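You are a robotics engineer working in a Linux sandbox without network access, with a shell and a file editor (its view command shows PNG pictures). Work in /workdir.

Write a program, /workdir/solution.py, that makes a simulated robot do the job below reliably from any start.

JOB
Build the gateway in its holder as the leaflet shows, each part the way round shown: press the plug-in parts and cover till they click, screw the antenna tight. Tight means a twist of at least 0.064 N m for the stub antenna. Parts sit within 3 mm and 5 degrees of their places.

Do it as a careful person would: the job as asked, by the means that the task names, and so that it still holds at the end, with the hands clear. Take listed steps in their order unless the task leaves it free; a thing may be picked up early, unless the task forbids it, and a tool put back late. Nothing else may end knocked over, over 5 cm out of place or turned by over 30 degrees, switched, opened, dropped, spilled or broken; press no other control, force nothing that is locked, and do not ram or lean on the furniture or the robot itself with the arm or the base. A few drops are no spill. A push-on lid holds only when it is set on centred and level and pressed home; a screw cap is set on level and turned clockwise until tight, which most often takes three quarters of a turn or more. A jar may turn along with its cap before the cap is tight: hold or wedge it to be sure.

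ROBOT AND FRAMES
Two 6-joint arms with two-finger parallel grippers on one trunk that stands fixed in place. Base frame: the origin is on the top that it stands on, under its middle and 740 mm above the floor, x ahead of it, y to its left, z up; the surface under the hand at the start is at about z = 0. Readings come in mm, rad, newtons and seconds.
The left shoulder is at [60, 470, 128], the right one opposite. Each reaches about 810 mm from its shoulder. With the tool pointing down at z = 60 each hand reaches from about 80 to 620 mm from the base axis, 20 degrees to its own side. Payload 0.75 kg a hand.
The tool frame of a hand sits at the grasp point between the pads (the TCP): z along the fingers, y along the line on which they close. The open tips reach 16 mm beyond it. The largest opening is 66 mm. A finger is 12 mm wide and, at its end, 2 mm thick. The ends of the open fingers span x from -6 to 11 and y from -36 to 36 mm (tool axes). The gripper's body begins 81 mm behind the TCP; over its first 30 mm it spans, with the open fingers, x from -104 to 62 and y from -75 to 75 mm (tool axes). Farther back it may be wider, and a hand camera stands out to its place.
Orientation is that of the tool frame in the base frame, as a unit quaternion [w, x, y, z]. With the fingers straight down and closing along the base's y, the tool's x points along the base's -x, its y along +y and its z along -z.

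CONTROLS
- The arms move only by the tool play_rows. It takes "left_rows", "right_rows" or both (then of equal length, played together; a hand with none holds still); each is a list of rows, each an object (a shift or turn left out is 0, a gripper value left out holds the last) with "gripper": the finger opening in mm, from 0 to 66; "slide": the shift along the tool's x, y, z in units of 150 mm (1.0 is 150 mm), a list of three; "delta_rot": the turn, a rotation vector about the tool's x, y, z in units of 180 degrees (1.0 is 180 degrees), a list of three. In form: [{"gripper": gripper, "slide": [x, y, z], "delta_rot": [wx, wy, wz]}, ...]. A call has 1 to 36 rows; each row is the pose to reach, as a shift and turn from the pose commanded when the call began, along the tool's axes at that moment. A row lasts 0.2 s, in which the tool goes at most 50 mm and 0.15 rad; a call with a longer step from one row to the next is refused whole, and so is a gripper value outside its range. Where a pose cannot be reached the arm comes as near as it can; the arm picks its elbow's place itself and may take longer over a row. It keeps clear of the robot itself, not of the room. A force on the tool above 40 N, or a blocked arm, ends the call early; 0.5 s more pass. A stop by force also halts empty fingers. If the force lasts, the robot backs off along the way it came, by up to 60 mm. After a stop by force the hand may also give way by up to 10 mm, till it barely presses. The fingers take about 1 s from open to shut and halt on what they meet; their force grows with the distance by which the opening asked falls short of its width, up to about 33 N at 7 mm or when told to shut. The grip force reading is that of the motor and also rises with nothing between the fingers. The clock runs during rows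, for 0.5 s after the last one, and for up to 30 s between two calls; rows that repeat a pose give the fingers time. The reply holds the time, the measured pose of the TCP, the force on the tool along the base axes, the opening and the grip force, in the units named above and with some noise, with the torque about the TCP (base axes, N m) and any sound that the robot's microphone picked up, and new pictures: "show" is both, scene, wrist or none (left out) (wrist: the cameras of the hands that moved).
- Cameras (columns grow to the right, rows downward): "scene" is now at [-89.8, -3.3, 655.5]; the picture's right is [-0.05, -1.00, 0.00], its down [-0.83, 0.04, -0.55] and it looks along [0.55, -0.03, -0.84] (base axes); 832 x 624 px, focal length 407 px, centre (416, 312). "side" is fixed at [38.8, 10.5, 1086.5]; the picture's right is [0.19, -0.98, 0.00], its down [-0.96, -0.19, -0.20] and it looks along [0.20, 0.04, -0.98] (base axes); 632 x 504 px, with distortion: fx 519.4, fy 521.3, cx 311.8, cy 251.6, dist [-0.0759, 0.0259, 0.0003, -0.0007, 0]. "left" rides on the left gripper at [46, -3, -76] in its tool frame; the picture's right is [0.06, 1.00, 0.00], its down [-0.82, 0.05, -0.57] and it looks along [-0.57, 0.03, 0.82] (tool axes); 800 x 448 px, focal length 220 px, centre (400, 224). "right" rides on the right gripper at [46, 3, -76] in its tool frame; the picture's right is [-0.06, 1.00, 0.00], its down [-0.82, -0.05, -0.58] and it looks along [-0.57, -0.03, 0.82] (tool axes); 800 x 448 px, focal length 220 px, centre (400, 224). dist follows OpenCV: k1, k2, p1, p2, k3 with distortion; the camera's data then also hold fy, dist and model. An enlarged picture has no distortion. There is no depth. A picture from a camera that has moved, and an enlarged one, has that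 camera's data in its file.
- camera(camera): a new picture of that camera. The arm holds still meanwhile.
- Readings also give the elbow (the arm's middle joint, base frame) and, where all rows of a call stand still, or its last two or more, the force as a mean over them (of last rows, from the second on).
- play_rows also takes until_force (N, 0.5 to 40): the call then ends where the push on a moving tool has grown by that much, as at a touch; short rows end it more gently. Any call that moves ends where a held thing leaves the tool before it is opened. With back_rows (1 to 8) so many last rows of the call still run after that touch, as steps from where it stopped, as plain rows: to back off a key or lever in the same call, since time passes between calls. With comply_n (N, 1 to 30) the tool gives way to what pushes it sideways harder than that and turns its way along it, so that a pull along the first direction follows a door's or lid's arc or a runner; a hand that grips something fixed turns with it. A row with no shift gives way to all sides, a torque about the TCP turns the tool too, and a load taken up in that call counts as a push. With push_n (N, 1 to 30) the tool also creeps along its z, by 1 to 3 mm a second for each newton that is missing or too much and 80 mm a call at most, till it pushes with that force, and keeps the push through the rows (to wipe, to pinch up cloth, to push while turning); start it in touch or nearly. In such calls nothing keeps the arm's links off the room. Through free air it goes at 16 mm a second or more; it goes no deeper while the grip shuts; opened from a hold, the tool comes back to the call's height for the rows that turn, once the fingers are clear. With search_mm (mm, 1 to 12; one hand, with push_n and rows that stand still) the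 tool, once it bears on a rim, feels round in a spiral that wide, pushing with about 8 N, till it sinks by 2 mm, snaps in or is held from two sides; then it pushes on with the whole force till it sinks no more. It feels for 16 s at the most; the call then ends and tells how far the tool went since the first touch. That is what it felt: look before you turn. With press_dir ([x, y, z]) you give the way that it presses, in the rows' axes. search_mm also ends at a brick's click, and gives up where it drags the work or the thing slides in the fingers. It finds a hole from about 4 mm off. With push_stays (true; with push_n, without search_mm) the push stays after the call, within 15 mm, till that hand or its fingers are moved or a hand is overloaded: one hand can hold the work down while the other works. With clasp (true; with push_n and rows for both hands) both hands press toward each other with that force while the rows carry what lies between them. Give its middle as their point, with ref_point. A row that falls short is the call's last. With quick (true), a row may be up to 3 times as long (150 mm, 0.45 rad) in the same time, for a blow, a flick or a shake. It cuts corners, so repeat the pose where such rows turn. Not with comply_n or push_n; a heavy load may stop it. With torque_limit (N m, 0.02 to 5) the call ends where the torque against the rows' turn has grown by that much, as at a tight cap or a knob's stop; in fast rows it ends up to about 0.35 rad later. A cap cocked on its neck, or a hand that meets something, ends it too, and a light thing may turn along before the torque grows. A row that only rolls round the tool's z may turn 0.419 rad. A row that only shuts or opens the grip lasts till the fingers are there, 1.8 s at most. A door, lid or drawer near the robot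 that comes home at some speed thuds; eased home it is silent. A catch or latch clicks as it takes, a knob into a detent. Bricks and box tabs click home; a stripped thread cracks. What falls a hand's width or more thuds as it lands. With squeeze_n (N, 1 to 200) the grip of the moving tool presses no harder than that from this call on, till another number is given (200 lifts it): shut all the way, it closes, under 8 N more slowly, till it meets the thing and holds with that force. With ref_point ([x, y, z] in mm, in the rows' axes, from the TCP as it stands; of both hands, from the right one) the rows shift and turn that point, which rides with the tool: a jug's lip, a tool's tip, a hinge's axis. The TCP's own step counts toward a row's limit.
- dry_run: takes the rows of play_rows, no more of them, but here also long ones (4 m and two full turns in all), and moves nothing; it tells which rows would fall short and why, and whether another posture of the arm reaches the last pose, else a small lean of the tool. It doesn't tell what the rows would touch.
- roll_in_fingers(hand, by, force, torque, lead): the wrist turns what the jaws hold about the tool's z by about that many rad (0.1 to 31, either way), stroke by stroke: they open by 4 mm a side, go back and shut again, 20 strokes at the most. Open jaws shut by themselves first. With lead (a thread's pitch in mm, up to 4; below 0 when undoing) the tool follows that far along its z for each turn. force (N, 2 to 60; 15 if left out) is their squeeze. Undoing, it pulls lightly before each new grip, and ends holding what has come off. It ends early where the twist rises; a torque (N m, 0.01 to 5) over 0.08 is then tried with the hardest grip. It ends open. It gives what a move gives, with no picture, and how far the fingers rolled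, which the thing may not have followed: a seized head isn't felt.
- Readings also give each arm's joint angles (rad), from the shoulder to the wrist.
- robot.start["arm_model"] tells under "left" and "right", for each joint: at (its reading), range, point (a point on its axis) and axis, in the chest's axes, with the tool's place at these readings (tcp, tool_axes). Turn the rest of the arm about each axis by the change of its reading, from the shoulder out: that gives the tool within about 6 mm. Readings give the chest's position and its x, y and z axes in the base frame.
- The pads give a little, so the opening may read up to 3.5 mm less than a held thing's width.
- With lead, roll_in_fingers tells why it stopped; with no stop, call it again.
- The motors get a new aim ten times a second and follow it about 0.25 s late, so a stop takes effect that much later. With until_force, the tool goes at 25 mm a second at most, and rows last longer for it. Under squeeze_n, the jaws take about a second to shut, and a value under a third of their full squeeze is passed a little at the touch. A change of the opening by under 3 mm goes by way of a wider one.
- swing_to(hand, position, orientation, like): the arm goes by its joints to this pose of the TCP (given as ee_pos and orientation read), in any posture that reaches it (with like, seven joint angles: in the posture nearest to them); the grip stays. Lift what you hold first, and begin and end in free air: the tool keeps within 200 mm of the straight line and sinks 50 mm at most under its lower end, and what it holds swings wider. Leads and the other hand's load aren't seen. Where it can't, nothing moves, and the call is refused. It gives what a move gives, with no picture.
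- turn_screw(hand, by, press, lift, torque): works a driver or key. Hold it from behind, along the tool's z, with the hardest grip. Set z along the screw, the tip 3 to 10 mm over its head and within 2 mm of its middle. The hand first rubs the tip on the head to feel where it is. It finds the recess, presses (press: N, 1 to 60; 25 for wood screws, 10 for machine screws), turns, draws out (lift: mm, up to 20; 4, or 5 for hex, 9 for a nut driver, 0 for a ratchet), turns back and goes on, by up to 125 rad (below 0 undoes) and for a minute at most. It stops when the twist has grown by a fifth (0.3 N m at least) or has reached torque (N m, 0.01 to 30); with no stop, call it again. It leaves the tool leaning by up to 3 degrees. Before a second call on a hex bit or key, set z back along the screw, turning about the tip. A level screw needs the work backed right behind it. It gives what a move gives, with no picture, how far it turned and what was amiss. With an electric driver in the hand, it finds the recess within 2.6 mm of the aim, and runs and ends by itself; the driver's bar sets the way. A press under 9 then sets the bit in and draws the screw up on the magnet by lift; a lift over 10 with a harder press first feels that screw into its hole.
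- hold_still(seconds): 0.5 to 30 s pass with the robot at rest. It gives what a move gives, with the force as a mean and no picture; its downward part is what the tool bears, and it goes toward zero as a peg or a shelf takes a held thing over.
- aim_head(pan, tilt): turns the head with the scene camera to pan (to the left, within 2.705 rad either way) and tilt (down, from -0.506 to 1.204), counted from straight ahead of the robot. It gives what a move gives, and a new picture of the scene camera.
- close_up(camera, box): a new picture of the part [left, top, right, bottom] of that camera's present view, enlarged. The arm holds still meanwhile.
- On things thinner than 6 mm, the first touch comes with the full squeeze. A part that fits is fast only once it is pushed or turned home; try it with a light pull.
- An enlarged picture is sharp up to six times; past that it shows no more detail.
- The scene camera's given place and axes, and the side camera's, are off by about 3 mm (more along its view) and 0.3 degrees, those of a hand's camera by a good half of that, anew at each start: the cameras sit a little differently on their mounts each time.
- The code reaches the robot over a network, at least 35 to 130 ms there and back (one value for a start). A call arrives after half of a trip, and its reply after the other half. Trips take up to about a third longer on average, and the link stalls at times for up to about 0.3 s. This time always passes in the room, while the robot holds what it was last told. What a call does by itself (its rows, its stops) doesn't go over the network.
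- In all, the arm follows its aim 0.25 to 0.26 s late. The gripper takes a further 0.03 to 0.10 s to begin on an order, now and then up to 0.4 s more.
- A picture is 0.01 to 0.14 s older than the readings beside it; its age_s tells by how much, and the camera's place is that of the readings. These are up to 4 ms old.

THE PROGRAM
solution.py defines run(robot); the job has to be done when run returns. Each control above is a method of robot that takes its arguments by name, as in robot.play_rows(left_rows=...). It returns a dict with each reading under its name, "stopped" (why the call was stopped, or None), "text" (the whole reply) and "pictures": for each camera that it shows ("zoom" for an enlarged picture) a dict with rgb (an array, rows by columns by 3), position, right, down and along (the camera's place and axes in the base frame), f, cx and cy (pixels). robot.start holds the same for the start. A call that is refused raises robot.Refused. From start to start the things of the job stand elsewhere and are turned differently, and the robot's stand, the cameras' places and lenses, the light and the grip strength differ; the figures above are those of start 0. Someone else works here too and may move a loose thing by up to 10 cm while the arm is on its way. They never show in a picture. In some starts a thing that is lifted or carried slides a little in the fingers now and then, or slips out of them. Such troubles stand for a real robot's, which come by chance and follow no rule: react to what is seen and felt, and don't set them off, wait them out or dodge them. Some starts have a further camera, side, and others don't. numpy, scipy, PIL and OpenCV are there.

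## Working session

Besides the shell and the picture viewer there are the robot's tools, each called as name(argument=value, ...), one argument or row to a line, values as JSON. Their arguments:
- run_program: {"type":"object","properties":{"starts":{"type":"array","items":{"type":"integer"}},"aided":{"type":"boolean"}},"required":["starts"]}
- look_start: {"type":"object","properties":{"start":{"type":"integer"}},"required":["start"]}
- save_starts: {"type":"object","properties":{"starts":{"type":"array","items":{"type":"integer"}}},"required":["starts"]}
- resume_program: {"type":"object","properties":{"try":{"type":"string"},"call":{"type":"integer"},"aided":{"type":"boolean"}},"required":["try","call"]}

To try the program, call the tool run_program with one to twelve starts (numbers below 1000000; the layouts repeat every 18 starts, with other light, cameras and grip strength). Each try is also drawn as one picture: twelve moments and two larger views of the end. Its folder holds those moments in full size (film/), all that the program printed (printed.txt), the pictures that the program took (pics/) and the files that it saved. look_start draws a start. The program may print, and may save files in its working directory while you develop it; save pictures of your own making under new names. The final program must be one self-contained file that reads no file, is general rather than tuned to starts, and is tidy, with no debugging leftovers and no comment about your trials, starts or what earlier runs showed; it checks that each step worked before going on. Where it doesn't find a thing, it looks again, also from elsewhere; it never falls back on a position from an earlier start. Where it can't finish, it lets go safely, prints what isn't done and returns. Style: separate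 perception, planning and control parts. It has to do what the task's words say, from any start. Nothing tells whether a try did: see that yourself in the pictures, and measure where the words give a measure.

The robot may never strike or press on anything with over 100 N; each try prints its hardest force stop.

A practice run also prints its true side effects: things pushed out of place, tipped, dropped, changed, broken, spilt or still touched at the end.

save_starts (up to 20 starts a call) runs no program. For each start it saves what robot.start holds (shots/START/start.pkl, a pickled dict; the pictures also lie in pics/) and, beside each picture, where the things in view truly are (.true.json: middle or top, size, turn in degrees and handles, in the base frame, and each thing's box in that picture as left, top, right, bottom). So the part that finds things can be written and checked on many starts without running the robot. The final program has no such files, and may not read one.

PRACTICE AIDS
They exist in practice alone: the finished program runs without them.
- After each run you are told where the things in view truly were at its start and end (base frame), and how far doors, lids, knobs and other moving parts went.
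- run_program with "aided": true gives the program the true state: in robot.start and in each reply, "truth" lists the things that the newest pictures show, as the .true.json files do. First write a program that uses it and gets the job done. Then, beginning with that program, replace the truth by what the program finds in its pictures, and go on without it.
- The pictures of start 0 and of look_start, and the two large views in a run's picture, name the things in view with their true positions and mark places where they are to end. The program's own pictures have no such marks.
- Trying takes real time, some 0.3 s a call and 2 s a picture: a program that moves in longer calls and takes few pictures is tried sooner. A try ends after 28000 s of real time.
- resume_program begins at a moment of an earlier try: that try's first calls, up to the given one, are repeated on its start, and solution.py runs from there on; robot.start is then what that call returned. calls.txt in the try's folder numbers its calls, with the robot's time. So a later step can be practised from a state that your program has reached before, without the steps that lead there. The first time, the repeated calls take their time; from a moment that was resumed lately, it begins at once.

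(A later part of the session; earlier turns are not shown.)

View /workdir/view/a.png

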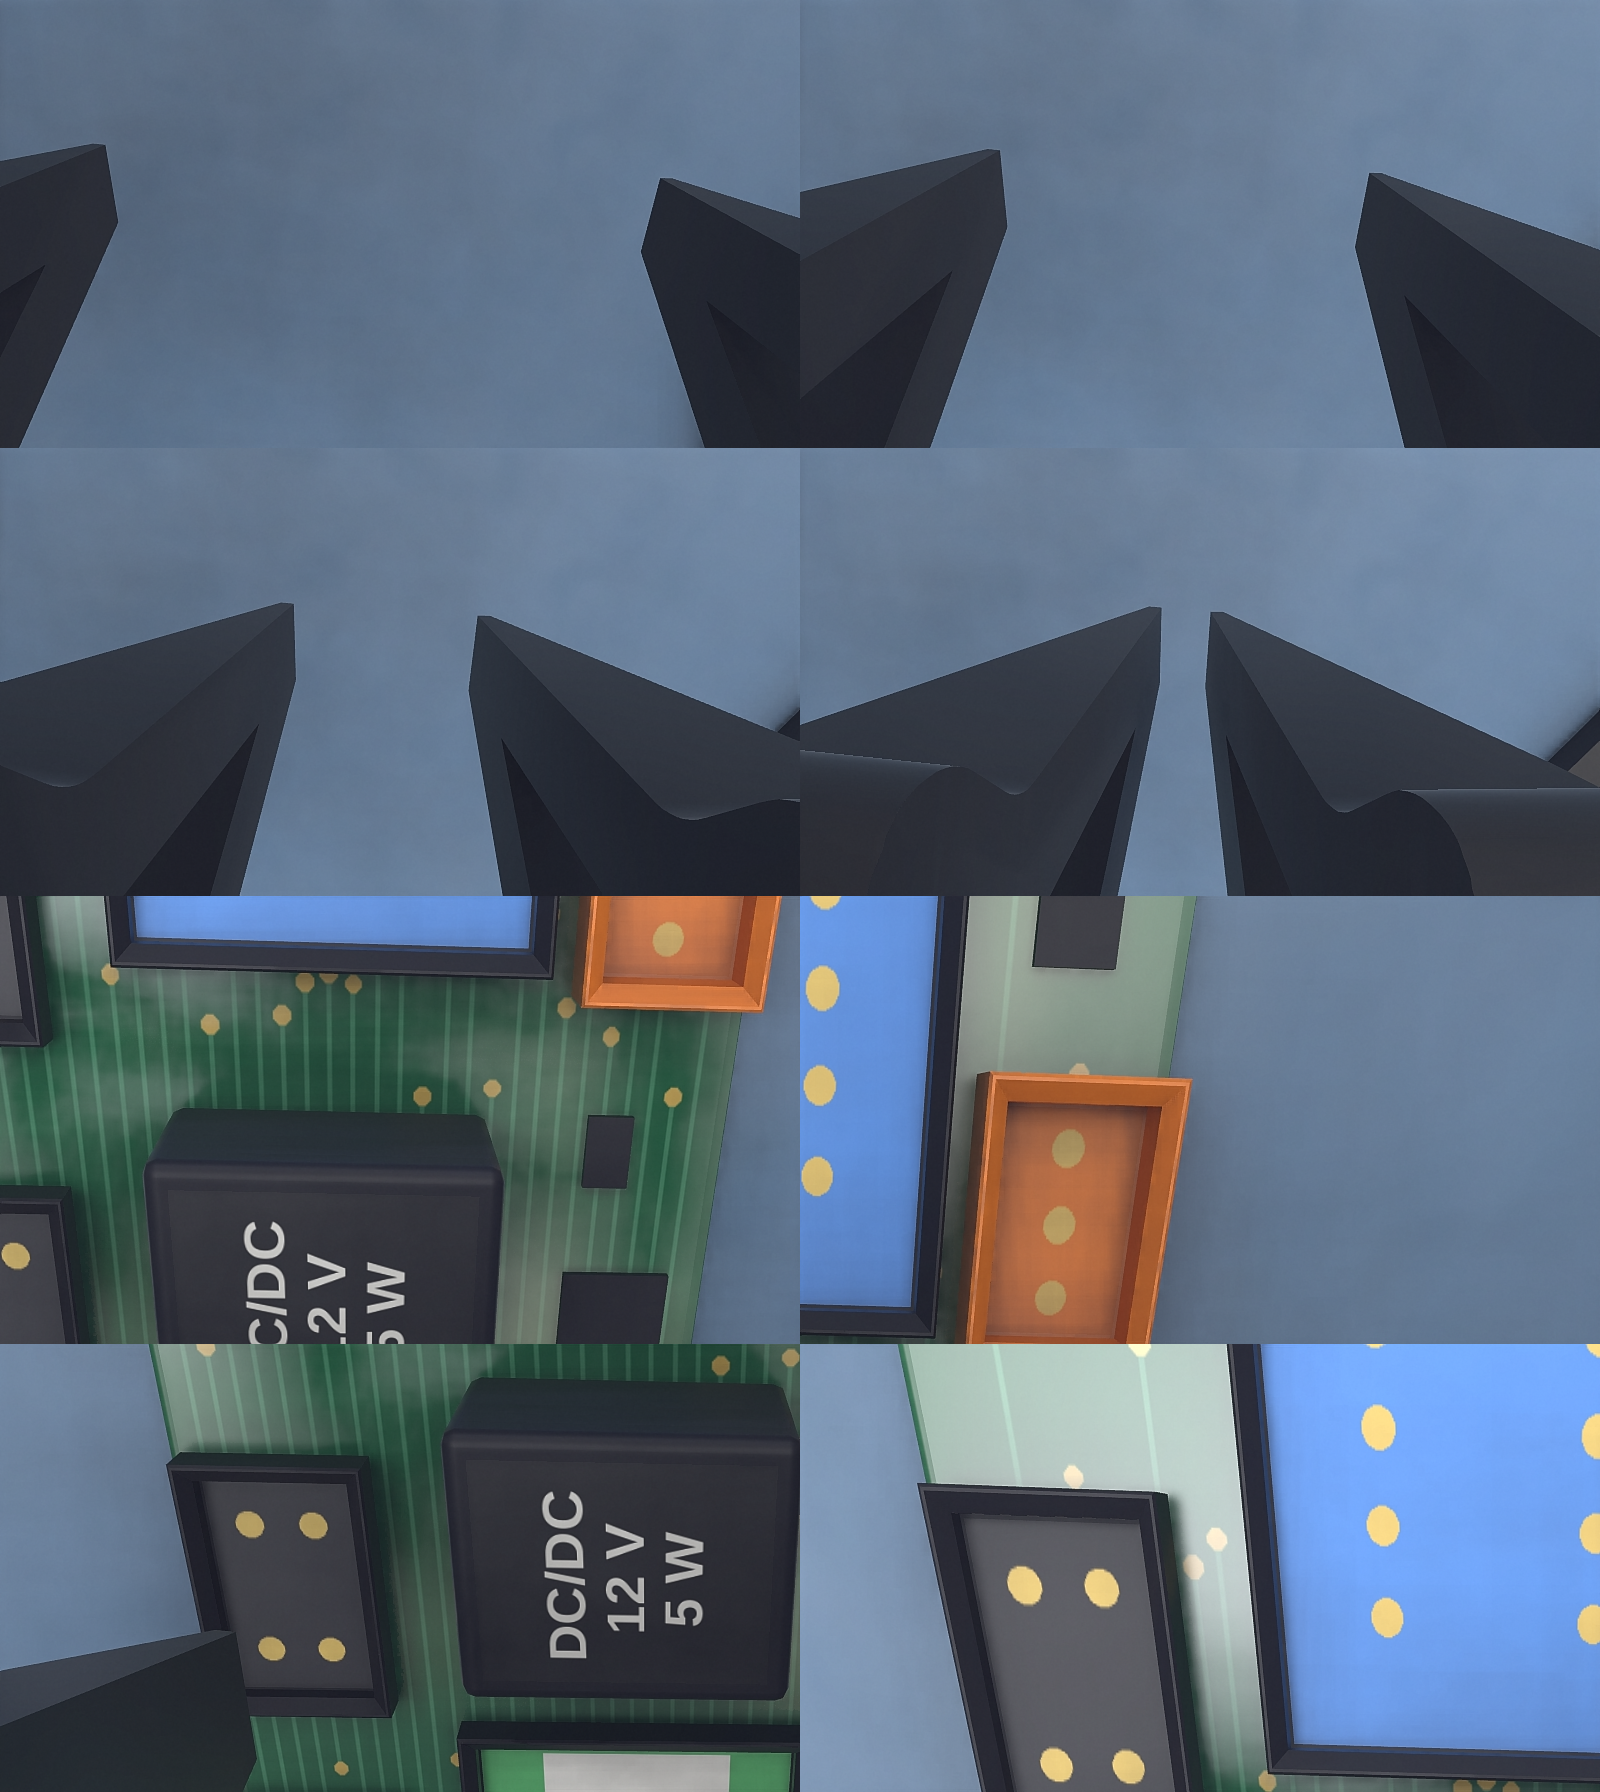

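```bash
cd /workdir && ls && ls dev src runs view | head -150 && cat src/a_geometry.py src/b_model.py
```

```text
dev
pics
runs
shots
solution.py
src
start0
view
dev:
board.pkl
board2.pkl
dl.py
e1.py
e2.py
e3.py
e4.py
explib.py
holder.pkl
pm.py
sheet.py
t1.py
t2.py
t3.py

runs:
002_start7
003_start0
004_start0
004_start7
005_start0
006_start0
006_start11
007_start9
008_start0

src:
a_geometry.py
b_model.py
d_fit.py

view:
a.png
leaf.png
sheet0.png
sheet1.png
sheet2.png
"""Builds the gateway shown on the leaflet with a two-armed robot.

Parts of this file: geometry, shape models, perception, planning, control, and the job itself.
Lengths are in mm. A pose is a 4 x 4 matrix.
"""
import itertools
import math
import re

import cv2
import numpy as np
from scipy.spatial.transform import Rotation

# ======================================================================================
# Geometry
# ======================================================================================

UP = np.array([0.0, 0.0, 1.0])


def turn(vector):
    """Rotation matrix of a rotation vector (rad)."""
    return cv2.Rodrigues(np.asarray(vector, float).reshape(3, 1))[0]


def turn_vector(matrix):
    return Rotation.from_matrix(matrix[:3, :3]).as_rotvec()


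def pose(rotation=None, position=(0, 0, 0)):
    result = np.eye(4)
    if rotation is not None:
        result[:3, :3] = rotation[:3, :3]
    result[:3, 3] = position
    return result


def shift(x=0.0, y=0.0, z=0.0):
    return pose(None, (x, y, z))


def about(axis, degrees):
    return pose(turn(np.eye(3)["xyz".index(axis)] * math.radians(degrees)))


def inverse(p):
    return pose(p[:3, :3].T, -p[:3, :3].T @ p[:3, 3])


def apply(p, points):
    return np.asarray(points, float) @ p[:3, :3].T + p[:3, 3]


def difference(a, b):
    """Shift and turn, along the common frame's axes, that lead from pose b to pose a."""
    return np.r_[a[:3, 3] - b[:3, 3], turn_vector(a[:3, :3] @ b[:3, :3].T)]


def nudged(p, step):
    """Pose p after a shift and a turn about its own origin, along the common frame's axes."""
    return pose(turn(step[3:]) @ p[:3, :3], p[:3, 3] + step[:3])


def apart(a, b):
    """Distance (mm) and angle (degrees) between two poses."""
    step = difference(a, b)
    return float(np.linalg.norm(step[:3])), math.degrees(np.linalg.norm(step[3:]))


def heading(vector):
    return math.degrees(math.atan2(vector[1], vector[0]))


def lean(vector):
    """Angle in degrees between a unit vector and the vertical."""
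    return math.degrees(math.acos(np.clip(vector[2], -1, 1)))


def unit(vectors):
    return vectors / np.maximum(np.linalg.norm(vectors, axis=-1, keepdims=True), 1e-9)


# ======================================================================================
# Shape models
# ======================================================================================


def rectangle(x, y, length, width, corner=0.0):
    a, b = length / 2, width / 2
    points = [(a, -b), (a, b), (-a, b), (-a, -b)]
    if corner:
        c = corner
        points = [(a, c - b), (a, b - c), (a - c, b), (c - a, b), (-a, b - c), (-a, c - b), (c - a, -b), (a - c, -b)]
    return np.array(points) + (x, y)


def circle(x, y, diameter, sides=12):
    angles = (np.arange(sides) + 0.5) * 2 * math.pi / sides
    radius = diameter / (1 + math.cos(math.pi / sides))
    return np.c_[np.cos(angles), np.sin(angles)] * radius + (x, y)


class Solid:
    """A convex body made of stacked rings of corners, each running counter-clockwise."""

    def __init__(self, rings, colour, trust, creases, place):
        rings = np.array([apply(place, ring) for ring in rings])
        following = np.roll(rings, -1, axis=1)
        sides = unit(np.cross(following[:-1] - rings[:-1], rings[1:] - rings[:-1])).reshape(-1, 3)
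        self.normals = np.vstack([sides, place[:3, 2], -place[:3, 2]])
        anchors = np.vstack([rings[:-1].reshape(-1, 3), rings[-1, 0], rings[0, 0]])
        self.offsets = np.sum(self.normals * anchors, axis=1)
        self.corners = rings.reshape(-1, 3)
        self.colour, self.trust, self.creases = colour, trust, creases
        self.flat = np.linalg.norm(rings[-1, 0] - rings[0, 0]) < 0.1
        if self.flat:
            self.edges = np.stack([rings[-1], following[-1]], axis=1)
        else:
            self.edges = np.concatenate([np.stack([rings, following], axis=2).reshape(-1, 2, 3),
                                         np.stack([rings[:-1], rings[1:]], axis=2).reshape(-1, 2, 3)])


class Model:
    """A thing as a set of coloured solids. A solid's trust weighs its edges in a fit."""

    def __init__(self):
        self.solids = []

    def stack(self, levels, colour, trust=1.0, creases=True, place=np.eye(4)):
        rings = [np.c_[outline, np.full(len(outline), z)] for outline, z in levels]
        self.solids.append(Solid(rings, colour, trust, creases, place))

    def prism(self, outline, bottom, top, colour, **options):
        self.stack([(outline, bottom), (outline, top)], colour, **options)

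    def block(self, x, y, length, width, bottom, top, colour, bevel=0.0, **options):
        if not bevel:
            self.prism(rectangle(x, y, length, width), bottom, top, colour, **options)
            return
        outer = rectangle(x, y, length, width, bevel)
        inner = rectangle(x, y, length - 2 * bevel, width - 2 * bevel, bevel / 3)
        self.stack([(inner, bottom), (outer, bottom + bevel), (outer, top - bevel), (inner, top)], colour, **options)

    def mark(self, outline, z, colour, layer=1, **options):
        self.prism(outline, z, z + 0.01 * layer, colour, **options)

    def rim(self, x, y, length, width, wall, bottom, top, colour, **options):
        """Four walls round an opening of the given length and width."""
        for side in (-1, 1):
            self.block(x + side * (length + wall) / 2, y, wall, width + 2 * wall, bottom, top, colour, **options)
            self.block(x, y + side * (width + wall) / 2, length, wall, bottom, top, colour, **options)

    @property
    def corners(self):
        return np.vstack([solid.corners for solid in self.solids])
```

```bash
cd /workdir && cat src/d_fit.py dev/explib.py dev/dl.py
```

```text
# ======================================================================================
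# Perception: pictures, and fitting models to them
# ======================================================================================


class View:
    """A picture and the pose of its camera (x right, y down, z along the view)."""

    def __init__(self, picture, camera_pose=None):
        self.rgb = np.ascontiguousarray(picture["rgb"], np.uint8)
        self.smooth = cv2.GaussianBlur(self.rgb.astype(np.float32), (0, 0), 0.9)
        self.focal, self.middle = float(picture["f"]), np.array([picture["cx"], picture["cy"]], float)
        self.size = np.array(self.rgb.shape[1::-1])
        axes = np.array([picture["right"], picture["down"], picture["along"]], float).T
        self.told = pose(Rotation.from_matrix(axes).as_matrix(), picture["position"])
        self.pose = self.told if camera_pose is None else camera_pose

    def pixels(self, local):
        return local[..., :2] / np.maximum(local[..., 2:], 1.0) * self.focal + self.middle

    def project(self, points):
        return self.pixels(apply(inverse(self.pose), points))

    def rays(self, pixels):
        """Directions in the camera's frame, one unit deep."""
        flat = (np.asarray(pixels, float) - self.middle) / self.focal
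        return np.concatenate([flat, np.ones_like(flat[..., :1])], axis=-1)

    def on_level(self, pixels, z):
        """Where the rays through these pixels meet a level plane."""
        rays = self.rays(pixels) @ self.pose[:3, :3].T
        return self.pose[:3, 3] + rays * (z - self.pose[2, 3]) / np.minimum(rays[..., 2:], -1e-3)

    def shows(self, pixels, margin=0):
        return np.all((pixels > margin) & (pixels < self.size - margin), axis=-1)

    def sample(self, pixels):
        grid = (pixels - 0.5).astype(np.float32)
        return cv2.remap(self.smooth, grid[..., 0], grid[..., 1], cv2.INTER_LINEAR, borderMode=cv2.BORDER_REPLICATE)


class Hits:
    """What the rays through some pixels meet first among things, given as (model, pose) pairs."""

    def __init__(self, view, things, pixels, up=UP):
        count = len(pixels)
        self.depth = np.full(count, np.inf)
        self.thing, self.solid = np.full(count, -1), np.full(count, -1)
        self.colour, self.normal = np.full((count, 3), np.nan), np.zeros((count, 3))
        rays = view.rays(pixels)
        for number, (model, place) in enumerate(things):
            local = inverse(view.pose) @ place
            eye = inverse(local)[:3, 3]
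            directions = rays @ local[:3, :3]
            for index, solid in enumerate(model.solids):
                corners = apply(local, solid.corners)
                if corners[:, 2].max() < 1:
                    continue
                chosen = np.arange(count)
                if corners[:, 2].min() > 1:
                    outline = view.pixels(corners)
                    low, high = outline.min(0), outline.max(0)
                    chosen = np.flatnonzero((pixels[:, 0] >= low[0]) & (pixels[:, 0] <= high[0])
                                            & (pixels[:, 1] >= low[1]) & (pixels[:, 1] <= high[1]))
                if not len(chosen):
                    continue
                slope = directions[chosen] @ solid.normals.T + 1e-12
                reach = (solid.offsets - solid.normals @ eye) / slope
                entries = np.where(slope < 0, reach, -np.inf)
                face, entry = entries.argmax(1), entries.max(1)
                hit = (entry < np.where(slope > 0, reach, np.inf).min(1)) & (entry > 0) & (entry < self.depth[chosen])
                chosen = chosen[hit]
                self.depth[chosen], self.thing[chosen], self.solid[chosen] = entry[hit], number, index
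                self.normal[chosen] = solid.normals[face[hit]] @ place[:3, :3].T
                self.colour[chosen] = np.nan if solid.colour is None else solid.colour
        self.colour *= (0.68 + 0.32 * np.clip(self.normal @ up, 0, 1))[:, None]


def tones(colours):
    """Two hue coordinates and a lightly weighted brightness, which change little with the light."""
    logs = np.log(np.asarray(colours, np.float32) + 14)
    red, green, blue = logs[..., 0], logs[..., 1], logs[..., 2]
    return np.stack([red - green, (red + green) / 2 - blue, (red + green + blue) / 6], axis=-1)


class Edges:
    """Points on the edges of a model that a view should show, with the colours on their two sides."""

    def __init__(self, view, model, place, others=(), spacing=7.0, up=UP):
        self.view = view
        local = inverse(view.pose) @ place
        ends = np.concatenate([solid.edges for solid in model.solids])
        owner = np.concatenate([np.full(len(solid.edges), i) for i, solid in enumerate(model.solids)])
        trust = np.array([solid.trust for solid in model.solids])[owner]
        flat = view.pixels(apply(local, ends))
        lengths = np.minimum(np.linalg.norm(flat[:, 1] - flat[:, 0], axis=1), 2000)
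        counts = np.where((lengths > 1.2) & (trust > 0), np.ceil(lengths / spacing), 0).astype(int)
        edge = np.repeat(np.arange(len(ends)), counts)
        share = (np.arange(len(edge)) - np.repeat(np.cumsum(counts) - counts, counts) + 0.5) / counts[edge]
        points = ends[edge, 0] + share[:, None] * (ends[edge, 1] - ends[edge, 0])
        seen = apply(local, points)
        keep = view.shows(view.pixels(seen), 4) & (seen[:, 2] > 20)
        edge, points, seen = edge[keep], points[keep], seen[keep]
        across = unit(flat[edge, 1] - flat[edge, 0])[:, ::-1] * (1, -1)
        pixels, n = view.pixels(seen), len(edge)
        things = [(model, place)] + list(others)
        hits = Hits(view, things, np.vstack([pixels - 0.05 * across, pixels + 0.05 * across,
                                             pixels - 1.8 * across, pixels + 1.8 * across]), up)
        depth, solid, thing = (a.reshape(4, n) for a in (hits.depth, hits.solid, hits.thing))
        colour, normal = hits.colour.reshape(4, n, 3), hits.normal.reshape(4, n, 3)
        own = (thing[:2] == 0) & (solid[:2] == owner[edge])
        visible = own.any(0) & (depth[:2].min(0) > seen[:, 2] - 0.4)
        visible &= ~((thing[2:] > 0) & (depth[2:] < seen[:, 2] - 1)).any(0)
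        known = ~np.isnan(colour[..., 0])
        plain = np.nan_to_num(colour, nan=0.0)
        sharp = (np.abs(plain[0] - plain[1]).max(1) > 8) | (known[0] != known[1])
        contrast = np.linalg.norm(plain[3] - plain[2], axis=1)
        outline = known[2] != known[3]
        inside = own.all(0)
        creases = np.array([solid.creases for solid in model.solids])[owner[edge]]
        keep = visible & sharp & (outline | (contrast > 25)) & (creases | ~inside)
        keep &= ~inside | (np.sum(normal[0] * normal[1], axis=1) < 0.85)
        self.points, self.across, self.edge = points[keep], across[keep], edge[keep]
        self.sides = colour[2:, keep]
        self.weight = (trust[edge] * np.minimum(lengths[edge] / counts[edge] / spacing, 1)
                       * np.where(inside, 0.3, 1.0))[keep]

    def search(self, place, reach):
        """Looks across each edge for the step in colour that suits it. Gives places and strengths."""
        pixels = self.view.project(apply(place, self.points))
        steps = np.arange(-reach - 3, reach + 4)
        lines = pixels[:, None] + steps[None, :, None] * self.across[:, None]
        along = 1.2 * self.across[:, None, ::-1] * (1, -1)
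        profile = (self.view.sample(lines - along) + self.view.sample(lines + along)) / 2
        slope = profile[:, 3:-1] - profile[:, 1:-3]
        steepness = np.linalg.norm(slope, axis=2)
        left, middle, right = steepness[:, :-2], steepness[:, 1:-1], steepness[:, 2:]
        before, after = tones(profile[:, :-6]), tones(profile[:, 6:])
        first, second = tones(self.sides[0])[:, None], tones(self.sides[1])[:, None]
        expected = np.where(np.isnan(second), after, second) - np.where(np.isnan(first), before, first)
        suits = np.clip(np.sum(unit(expected) * unit(after - before), axis=2), 0, 1) ** 2
        likeness = np.exp(-np.nan_to_num(np.sum((before - first) ** 2, axis=2)) / 1.2
                          - np.nan_to_num(np.sum((after - second) ** 2, axis=2)) / 1.2)
        strength = suits * likeness * middle ** 2 / (middle ** 2 + 14 ** 2)
        strength *= (middle >= left) & (middle > right) & self.view.shows(lines[:, 3:-3], 2)
        best = np.argmax(strength * np.exp(-0.5 * (steps[3:-3] / (reach + 1)) ** 2), axis=1)
        pick = np.arange(len(best)), best
        fraction = 0.5 * (left[pick] - right[pick]) / np.minimum(left[pick] - 2 * middle[pick] + right[pick], -1e-6)
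        found = pixels + (steps[3:-3][best] + np.clip(fraction, -0.5, 0.5))[:, None] * self.across
        return found, strength[pick]

    def misfit(self, place, found):
        """How far each found edge lies from the model's (pixels), and its change with the pose."""
        view = self.view
        world = apply(place, self.points)
        local = apply(inverse(view.pose), world)
        gradient = np.c_[self.across, -np.sum(self.across * local[:, :2], axis=1) / local[:, 2]]
        gradient = (gradient * view.focal / local[:, 2:]) @ view.pose[:3, :3].T
        return (np.sum((found - view.pixels(local)) * self.across, axis=1),
                np.c_[gradient, np.cross(world - place[:3, 3], gradient)])


def stiffness(millimetres, degrees, axes=np.eye(3)):
    """Weights that tie a fit to its prior pose, from the doubt along and about three axes."""
    doubt = np.r_[np.broadcast_to(millimetres, 3), np.radians(np.broadcast_to(degrees, 3))]
    frame = np.kron(np.eye(2), axes[:3, :3])
    return frame @ np.diag(doubt ** -2.0) @ frame.T


class Fit:
    """The pose at which a model's edges best match those in some views.

    score is the share of the model's visible edges that were found where they should be.
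    """

    def __init__(self, model, sights, start, weights, reaches=(12, 7, 4, 3), prior=None, up=UP, spacing=7.0):
        self.pose, self.score, self.support, self.certainty = start, 0.0, 0.0, weights
        prior = start if prior is None else prior
        for reach in reaches:
            edges = [Edges(view, model, self.pose, others, spacing, up) for view, others in sights]
            edges = [e for e in edges if len(e.points) > 3]
            if not edges:
                self.score = 0.0
                return
            weight = np.concatenate([e.weight for e in edges])
            for _ in range(2):
                matches = [e.search(self.pose, reach) for e in edges]
                strength = np.concatenate([match[1] for match in matches])
                for width in (1.0, 0.6, 0.35, 0.3):
                    parts = [e.misfit(self.pose, match[0]) for e, match in zip(edges, matches)]
                    misfit, change = (np.concatenate(part) for part in zip(*parts))
                    trust = 0.5 * weight * strength / (1 + (misfit / (width * (reach + 1))) ** 2) ** 2
                    self.certainty = change.T @ (change * trust[:, None]) + weights
                    pull = change.T @ (trust * misfit) + weights @ difference(prior, self.pose)
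                    self.pose = nudged(self.pose, np.linalg.solve(self.certainty, pull))
            self.support = float(np.sum(weight * np.minimum(strength / 0.35, 1) * np.exp(-(misfit / 1.8) ** 2)))
            self.score = self.support / float(weight.sum())

    def doubt(self):
        """Standard errors of the position (mm) and of the turn (degrees), at their worst."""
        spread = np.linalg.inv(self.certainty)
        return (math.sqrt(np.linalg.eigvalsh(spread[:3, :3])[-1]),
                math.degrees(math.sqrt(np.linalg.eigvalsh(spread[3:, 3:])[-1])))


import numpy as np, pickle, time, math
from scipy.spatial.transform import Rotation as Rot
from PIL import Image
np.set_printoptions(precision=2,suppress=True,linewidth=200)
def quat2R(q): return Rot.from_quat([q[1],q[2],q[3],q[0]]).as_matrix()
def R2quat(R):
    q=Rot.from_matrix(R).as_quat(); return [float(q[3]),float(q[0]),float(q[1]),float(q[2])]
def proj(c,p):
    d=np.array(p,float)-c['position']
    return np.array([c['cx']+c['f']*d@c['right']/(d@c['along']), c['cy']+c['f']*d@c['down']/(d@c['along'])])
def Rz(a): return Rot.from_euler('z',a,degrees=True).as_matrix()
def Ry(a): return Rot.from_euler('y',a,degrees=True).as_matrix()
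def Rx(a): return Rot.from_euler('x',a,degrees=True).as_matrix()
Rd=np.diag([-1.,1,-1])
class X:
    def __init__(s,robot):
        s.robot=robot; s.r=robot.start; s.log=[]
        s.cmd={h:(np.array(s.r[h+'_ee_pos']),quat2R(s.r[h+'_orientation'])) for h in('left','right')}
        s.n=0
    def rec(s,r,tag=''):
        s.n+=1
        if 'left_ee_pos' in r: s.r=r
        s.log.append(dict(n=s.n,tag=tag,cmd=dict(s.cmd),r={k:v for k,v in s.r.items() if k!='pictures'},pics={c:{k:v for k,v in p.items() if k!='rgb'} for c,p in r.get('pictures',{}).items()}))
        return r
    def save(s): pickle.dump(s.log,open('log.pkl','wb'))
    def pose(s,h): return np.array(s.r[h+'_ee_pos']),quat2R(s.r[h+'_orientation'])
    def swing(s,h,p,R):
        r=s.robot.swing_to(hand=h,position=[float(v) for v in p],orientation=R2quat(R)); s.cmd[h]=(np.array(p,float),R); return s.rec(r,'swing')
    def move(s,h,p=None,R=None,grip=None,step=30,rstep=0.14,hold=0,tag='',**kw):
        p0,R0=s.cmd[h]; p=p0 if p is None else np.array(p,float); R=R0 if R is None else R
        d=R0.T@(p-p0); w=Rot.from_matrix(R0.T@R).as_rotvec()
        n=max(1,int(math.ceil(np.linalg.norm(d)/step)),int(math.ceil(np.linalg.norm(w)/rstep)))
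        rows=[]
        for i in list(range(1,n+1))+[n]*hold:
            row=dict(slide=(d*i/n/150).tolist(),delta_rot=(w*i/n/np.pi).tolist())
            if grip is not None: row['gripper']=float(grip)
            rows.append(row)
        r=s.robot.play_rows(**{h+'_rows':rows},**kw); s.cmd[h]=(p,R)
        if r['stopped']: print('STOP',r['stopped'])
        return s.rec(r,tag)
    def cam(s,c,tag=''): return s.rec(s.robot.camera(camera=c),tag)['pictures'][c]
    def zoom(s,c,box,tag=''): return s.rec(s.robot.close_up(camera=c,box=[int(round(b)) for b in box]),tag)['pictures']['zoom']
    def show(s,h,tag=''):
        p,R=s.pose(h); pc,Rc=s.cmd[h]
        print(tag,'t',s.r['time_s'],'pos',p,'err',p-pc,'rot',np.degrees(Rot.from_matrix(R@Rc.T).as_rotvec()),'F',s.r[h+'_wrist_force'],'gap',s.r[h+'_finger_gap'],s.r[h+'_finger_force'])
    def truth(s,name,r=None): return [t for t in (r or s.robot.start)['truth'] if t['name']==name]
class Kin:
    J=[0,1,3,4,5,6]
    def __init__(s,start,h):
        m=start['arm_model'][h]; o=np.array(start['chest position'],float)
        s.at=np.array(m['at'])[s.J]; s.lim=np.array(m['range'])[s.J]
        s.pt=np.array(m['point'])[s.J]+o; s.ax=np.array(m['axis'])[s.J]; s.ax/=np.linalg.norm(s.ax,axis=1)[:,None]
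        s.p0=np.array(m['tcp'])+o; s.R0=Rot.from_matrix(np.array(m['tool_axes']).T).as_matrix()
    def fk(s,q,jac=False):
        R=np.eye(3); t=np.zeros(3); A=[];P=[]
        Rs=Rot.from_rotvec(s.ax*(q-s.at)[:,None]).as_matrix()
        for i in range(6):
            A.append(R@s.ax[i]); P.append(R@s.pt[i]+t)
            t=t+R@(s.pt[i]-Rs[i]@s.pt[i]); R=R@Rs[i]
        p=R@s.p0+t; Rt=R@s.R0
        if not jac: return p,Rt
        A=np.array(A); return p,Rt,np.vstack([np.cross(A,p-np.array(P)).T,A.T])
    def ik(s,p,R,q):
        q=np.array(q,float)
        W=np.diag([1,1,1,150,150,150.])
        for _ in range(60):
            pc,Rc,J=s.fk(q,True); e=W@np.r_[p-pc,Rot.from_matrix(R@Rc.T).as_rotvec()]
            if np.abs(e).max()<1e-3: break
            J=W@J; d=np.linalg.solve(J.T@J+4*np.eye(6),J.T@e); q+=d*min(1,0.5/np.abs(d).max())
        return q,np.abs(e).max()
class X2(X):
    def __init__(s,robot):
        X.__init__(s,robot); s.K={h:Kin(robot.start,h) for h in('left','right')}
    def q(s,h): return np.array(s.r[h+'_joint angles'])[Kin.J]
    def solve(s,h,p,R):
        k=s.K[h]; sg=1 if h=='right' else -1
        az=np.arctan2(p[1]+sg*470,p[0]-60)*sg
        best=None
        for q6 in (-2,0,2):
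            q,e=k.ik(p,R,[az,0.2,1.5,0,1.4,q6]); q[5]=(q[5]+np.pi)%(2*np.pi)-np.pi
            if e<0.1 and (q>k.lim[:,0]).all() and (q<k.lim[:,1]).all(): return q
        return None
    def play(s,h,poses,grip=None,tag='',**kw):
        while poses:
            ch,poses=poses[:36],poses[36:]
            p0,R0=s.cmd[h]; rows=[]
            for p,R in ch:
                row=dict(slide=(R0.T@(p-p0)/150).tolist(),delta_rot=(Rot.from_matrix(R0.T@R).as_rotvec()/np.pi).tolist())
                if grip is not None: row['gripper']=float(grip)
                rows.append(row)
            r=s.robot.play_rows(**{h+'_rows':rows},**kw); s.cmd[h]=ch[-1]
            if r['stopped']: print('STOP',r['stopped'])
            s.rec(r,tag)
        return r
    def goto(s,h,p,R,grip=None,quick=True):
        k=s.K[h]; q1=s.solve(h,np.array(p,float),R)
        if q1 is None: print('no ik',p); return None
        p0,R0=s.cmd[h]
        q0,_=k.ik(p0,R0,s.q(h))
        n=1
        while True:
            P=[(p0,R0)]
            for i in range(1,n+1):
                f=i/n; pp,RR=k.fk(q0+(q1-q0)*f); pp[2]=max(pp[2],p0[2]+(p[2]-p0[2])*f); P.append((pp,RR))
            if all(np.linalg.norm(a[0]-b[0])<(60 if quick else 45) and Rot.from_matrix(a[1].T@b[1]).magnitude()<(0.4 if quick else 0.14) for a,b in zip(P,P[1:])): break
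            n+=1
        return s.play(h,P[1:]+[P[-1]],grip,**(dict(quick=True) if quick else {}))
import numpy as np, json, pickle, glob, cv2
from PIL import Image
from explib import *
def loadpic(path):
    j=json.load(open(path[:-4]+'.json')); j={k:(np.array(v) if isinstance(v,list) else v) for k,v in j.items()}
    j['rgb']=np.array(Image.open(path).convert('RGB')); return j
def runpics(run):
    """pictures of an experiment with the log entry that took them"""
    L=pickle.load(open(f'/workdir/runs/{run}/log.pkl','rb'))
    files=sorted(f for f in glob.glob(f'/workdir/runs/{run}/pics/*.png') if not f.split('/')[-1].startswith('000'))
    E=[e for e in L if e['pics']]
    assert len(E)==len(files),(len(E),len(files))
    return list(zip(files,E))
def truth(start):
    seen={}
    for f in sorted(glob.glob(f'/workdir/shots/{start%18}/pics/*.true.json')):
        for t in json.load(open(f))['things']: seen[(t['name'],tuple(t['centre']))]=t
    return list(seen.values())
def Tof(R,p):
    T=np.eye(4); T[:3,:3]=R; T[:3,3]=p; return T
def ortho(c,T,x0,x1,y0,y1,z,s,grid=10):
    xs=np.arange(x0,x1,1/s); ys=np.arange(y1,y0,-1/s); X_,Y_=np.meshgrid(xs,ys)
    P=np.stack([X_,Y_,X_*0+z],-1)@T[:3,:3].T+T[:3,3]-c['position']
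    d=P@c['along']; u=c['cx']+c['f']*(P@c['right'])/d-.5; v=c['cy']+c['f']*(P@c['down'])/d-.5
    im=cv2.remap(c['rgb'],u.astype('f4'),v.astype('f4'),cv2.INTER_CUBIC)
    if grid:
        ov=im.copy()
        for x in np.arange(np.ceil(x0/grid)*grid,x1,grid):
            i=int(round((x-x0)*s)); cv2.line(ov,(i,0),(i,im.shape[0]),(255,255,0),1); cv2.putText(im,'%g'%x,(i+2,12),0,.4,(255,255,255))
        for y in np.arange(np.ceil(y0/grid)*grid,y1,grid):
            i=int(round((y1-y)*s)); cv2.line(ov,(0,i),(im.shape[1],i),(255,255,0),1); cv2.putText(im,'%g'%y,(2,i-2),0,.4,(255,255,255))
        im=cv2.addWeighted(im,.72,ov,.28,0)
    return im
```

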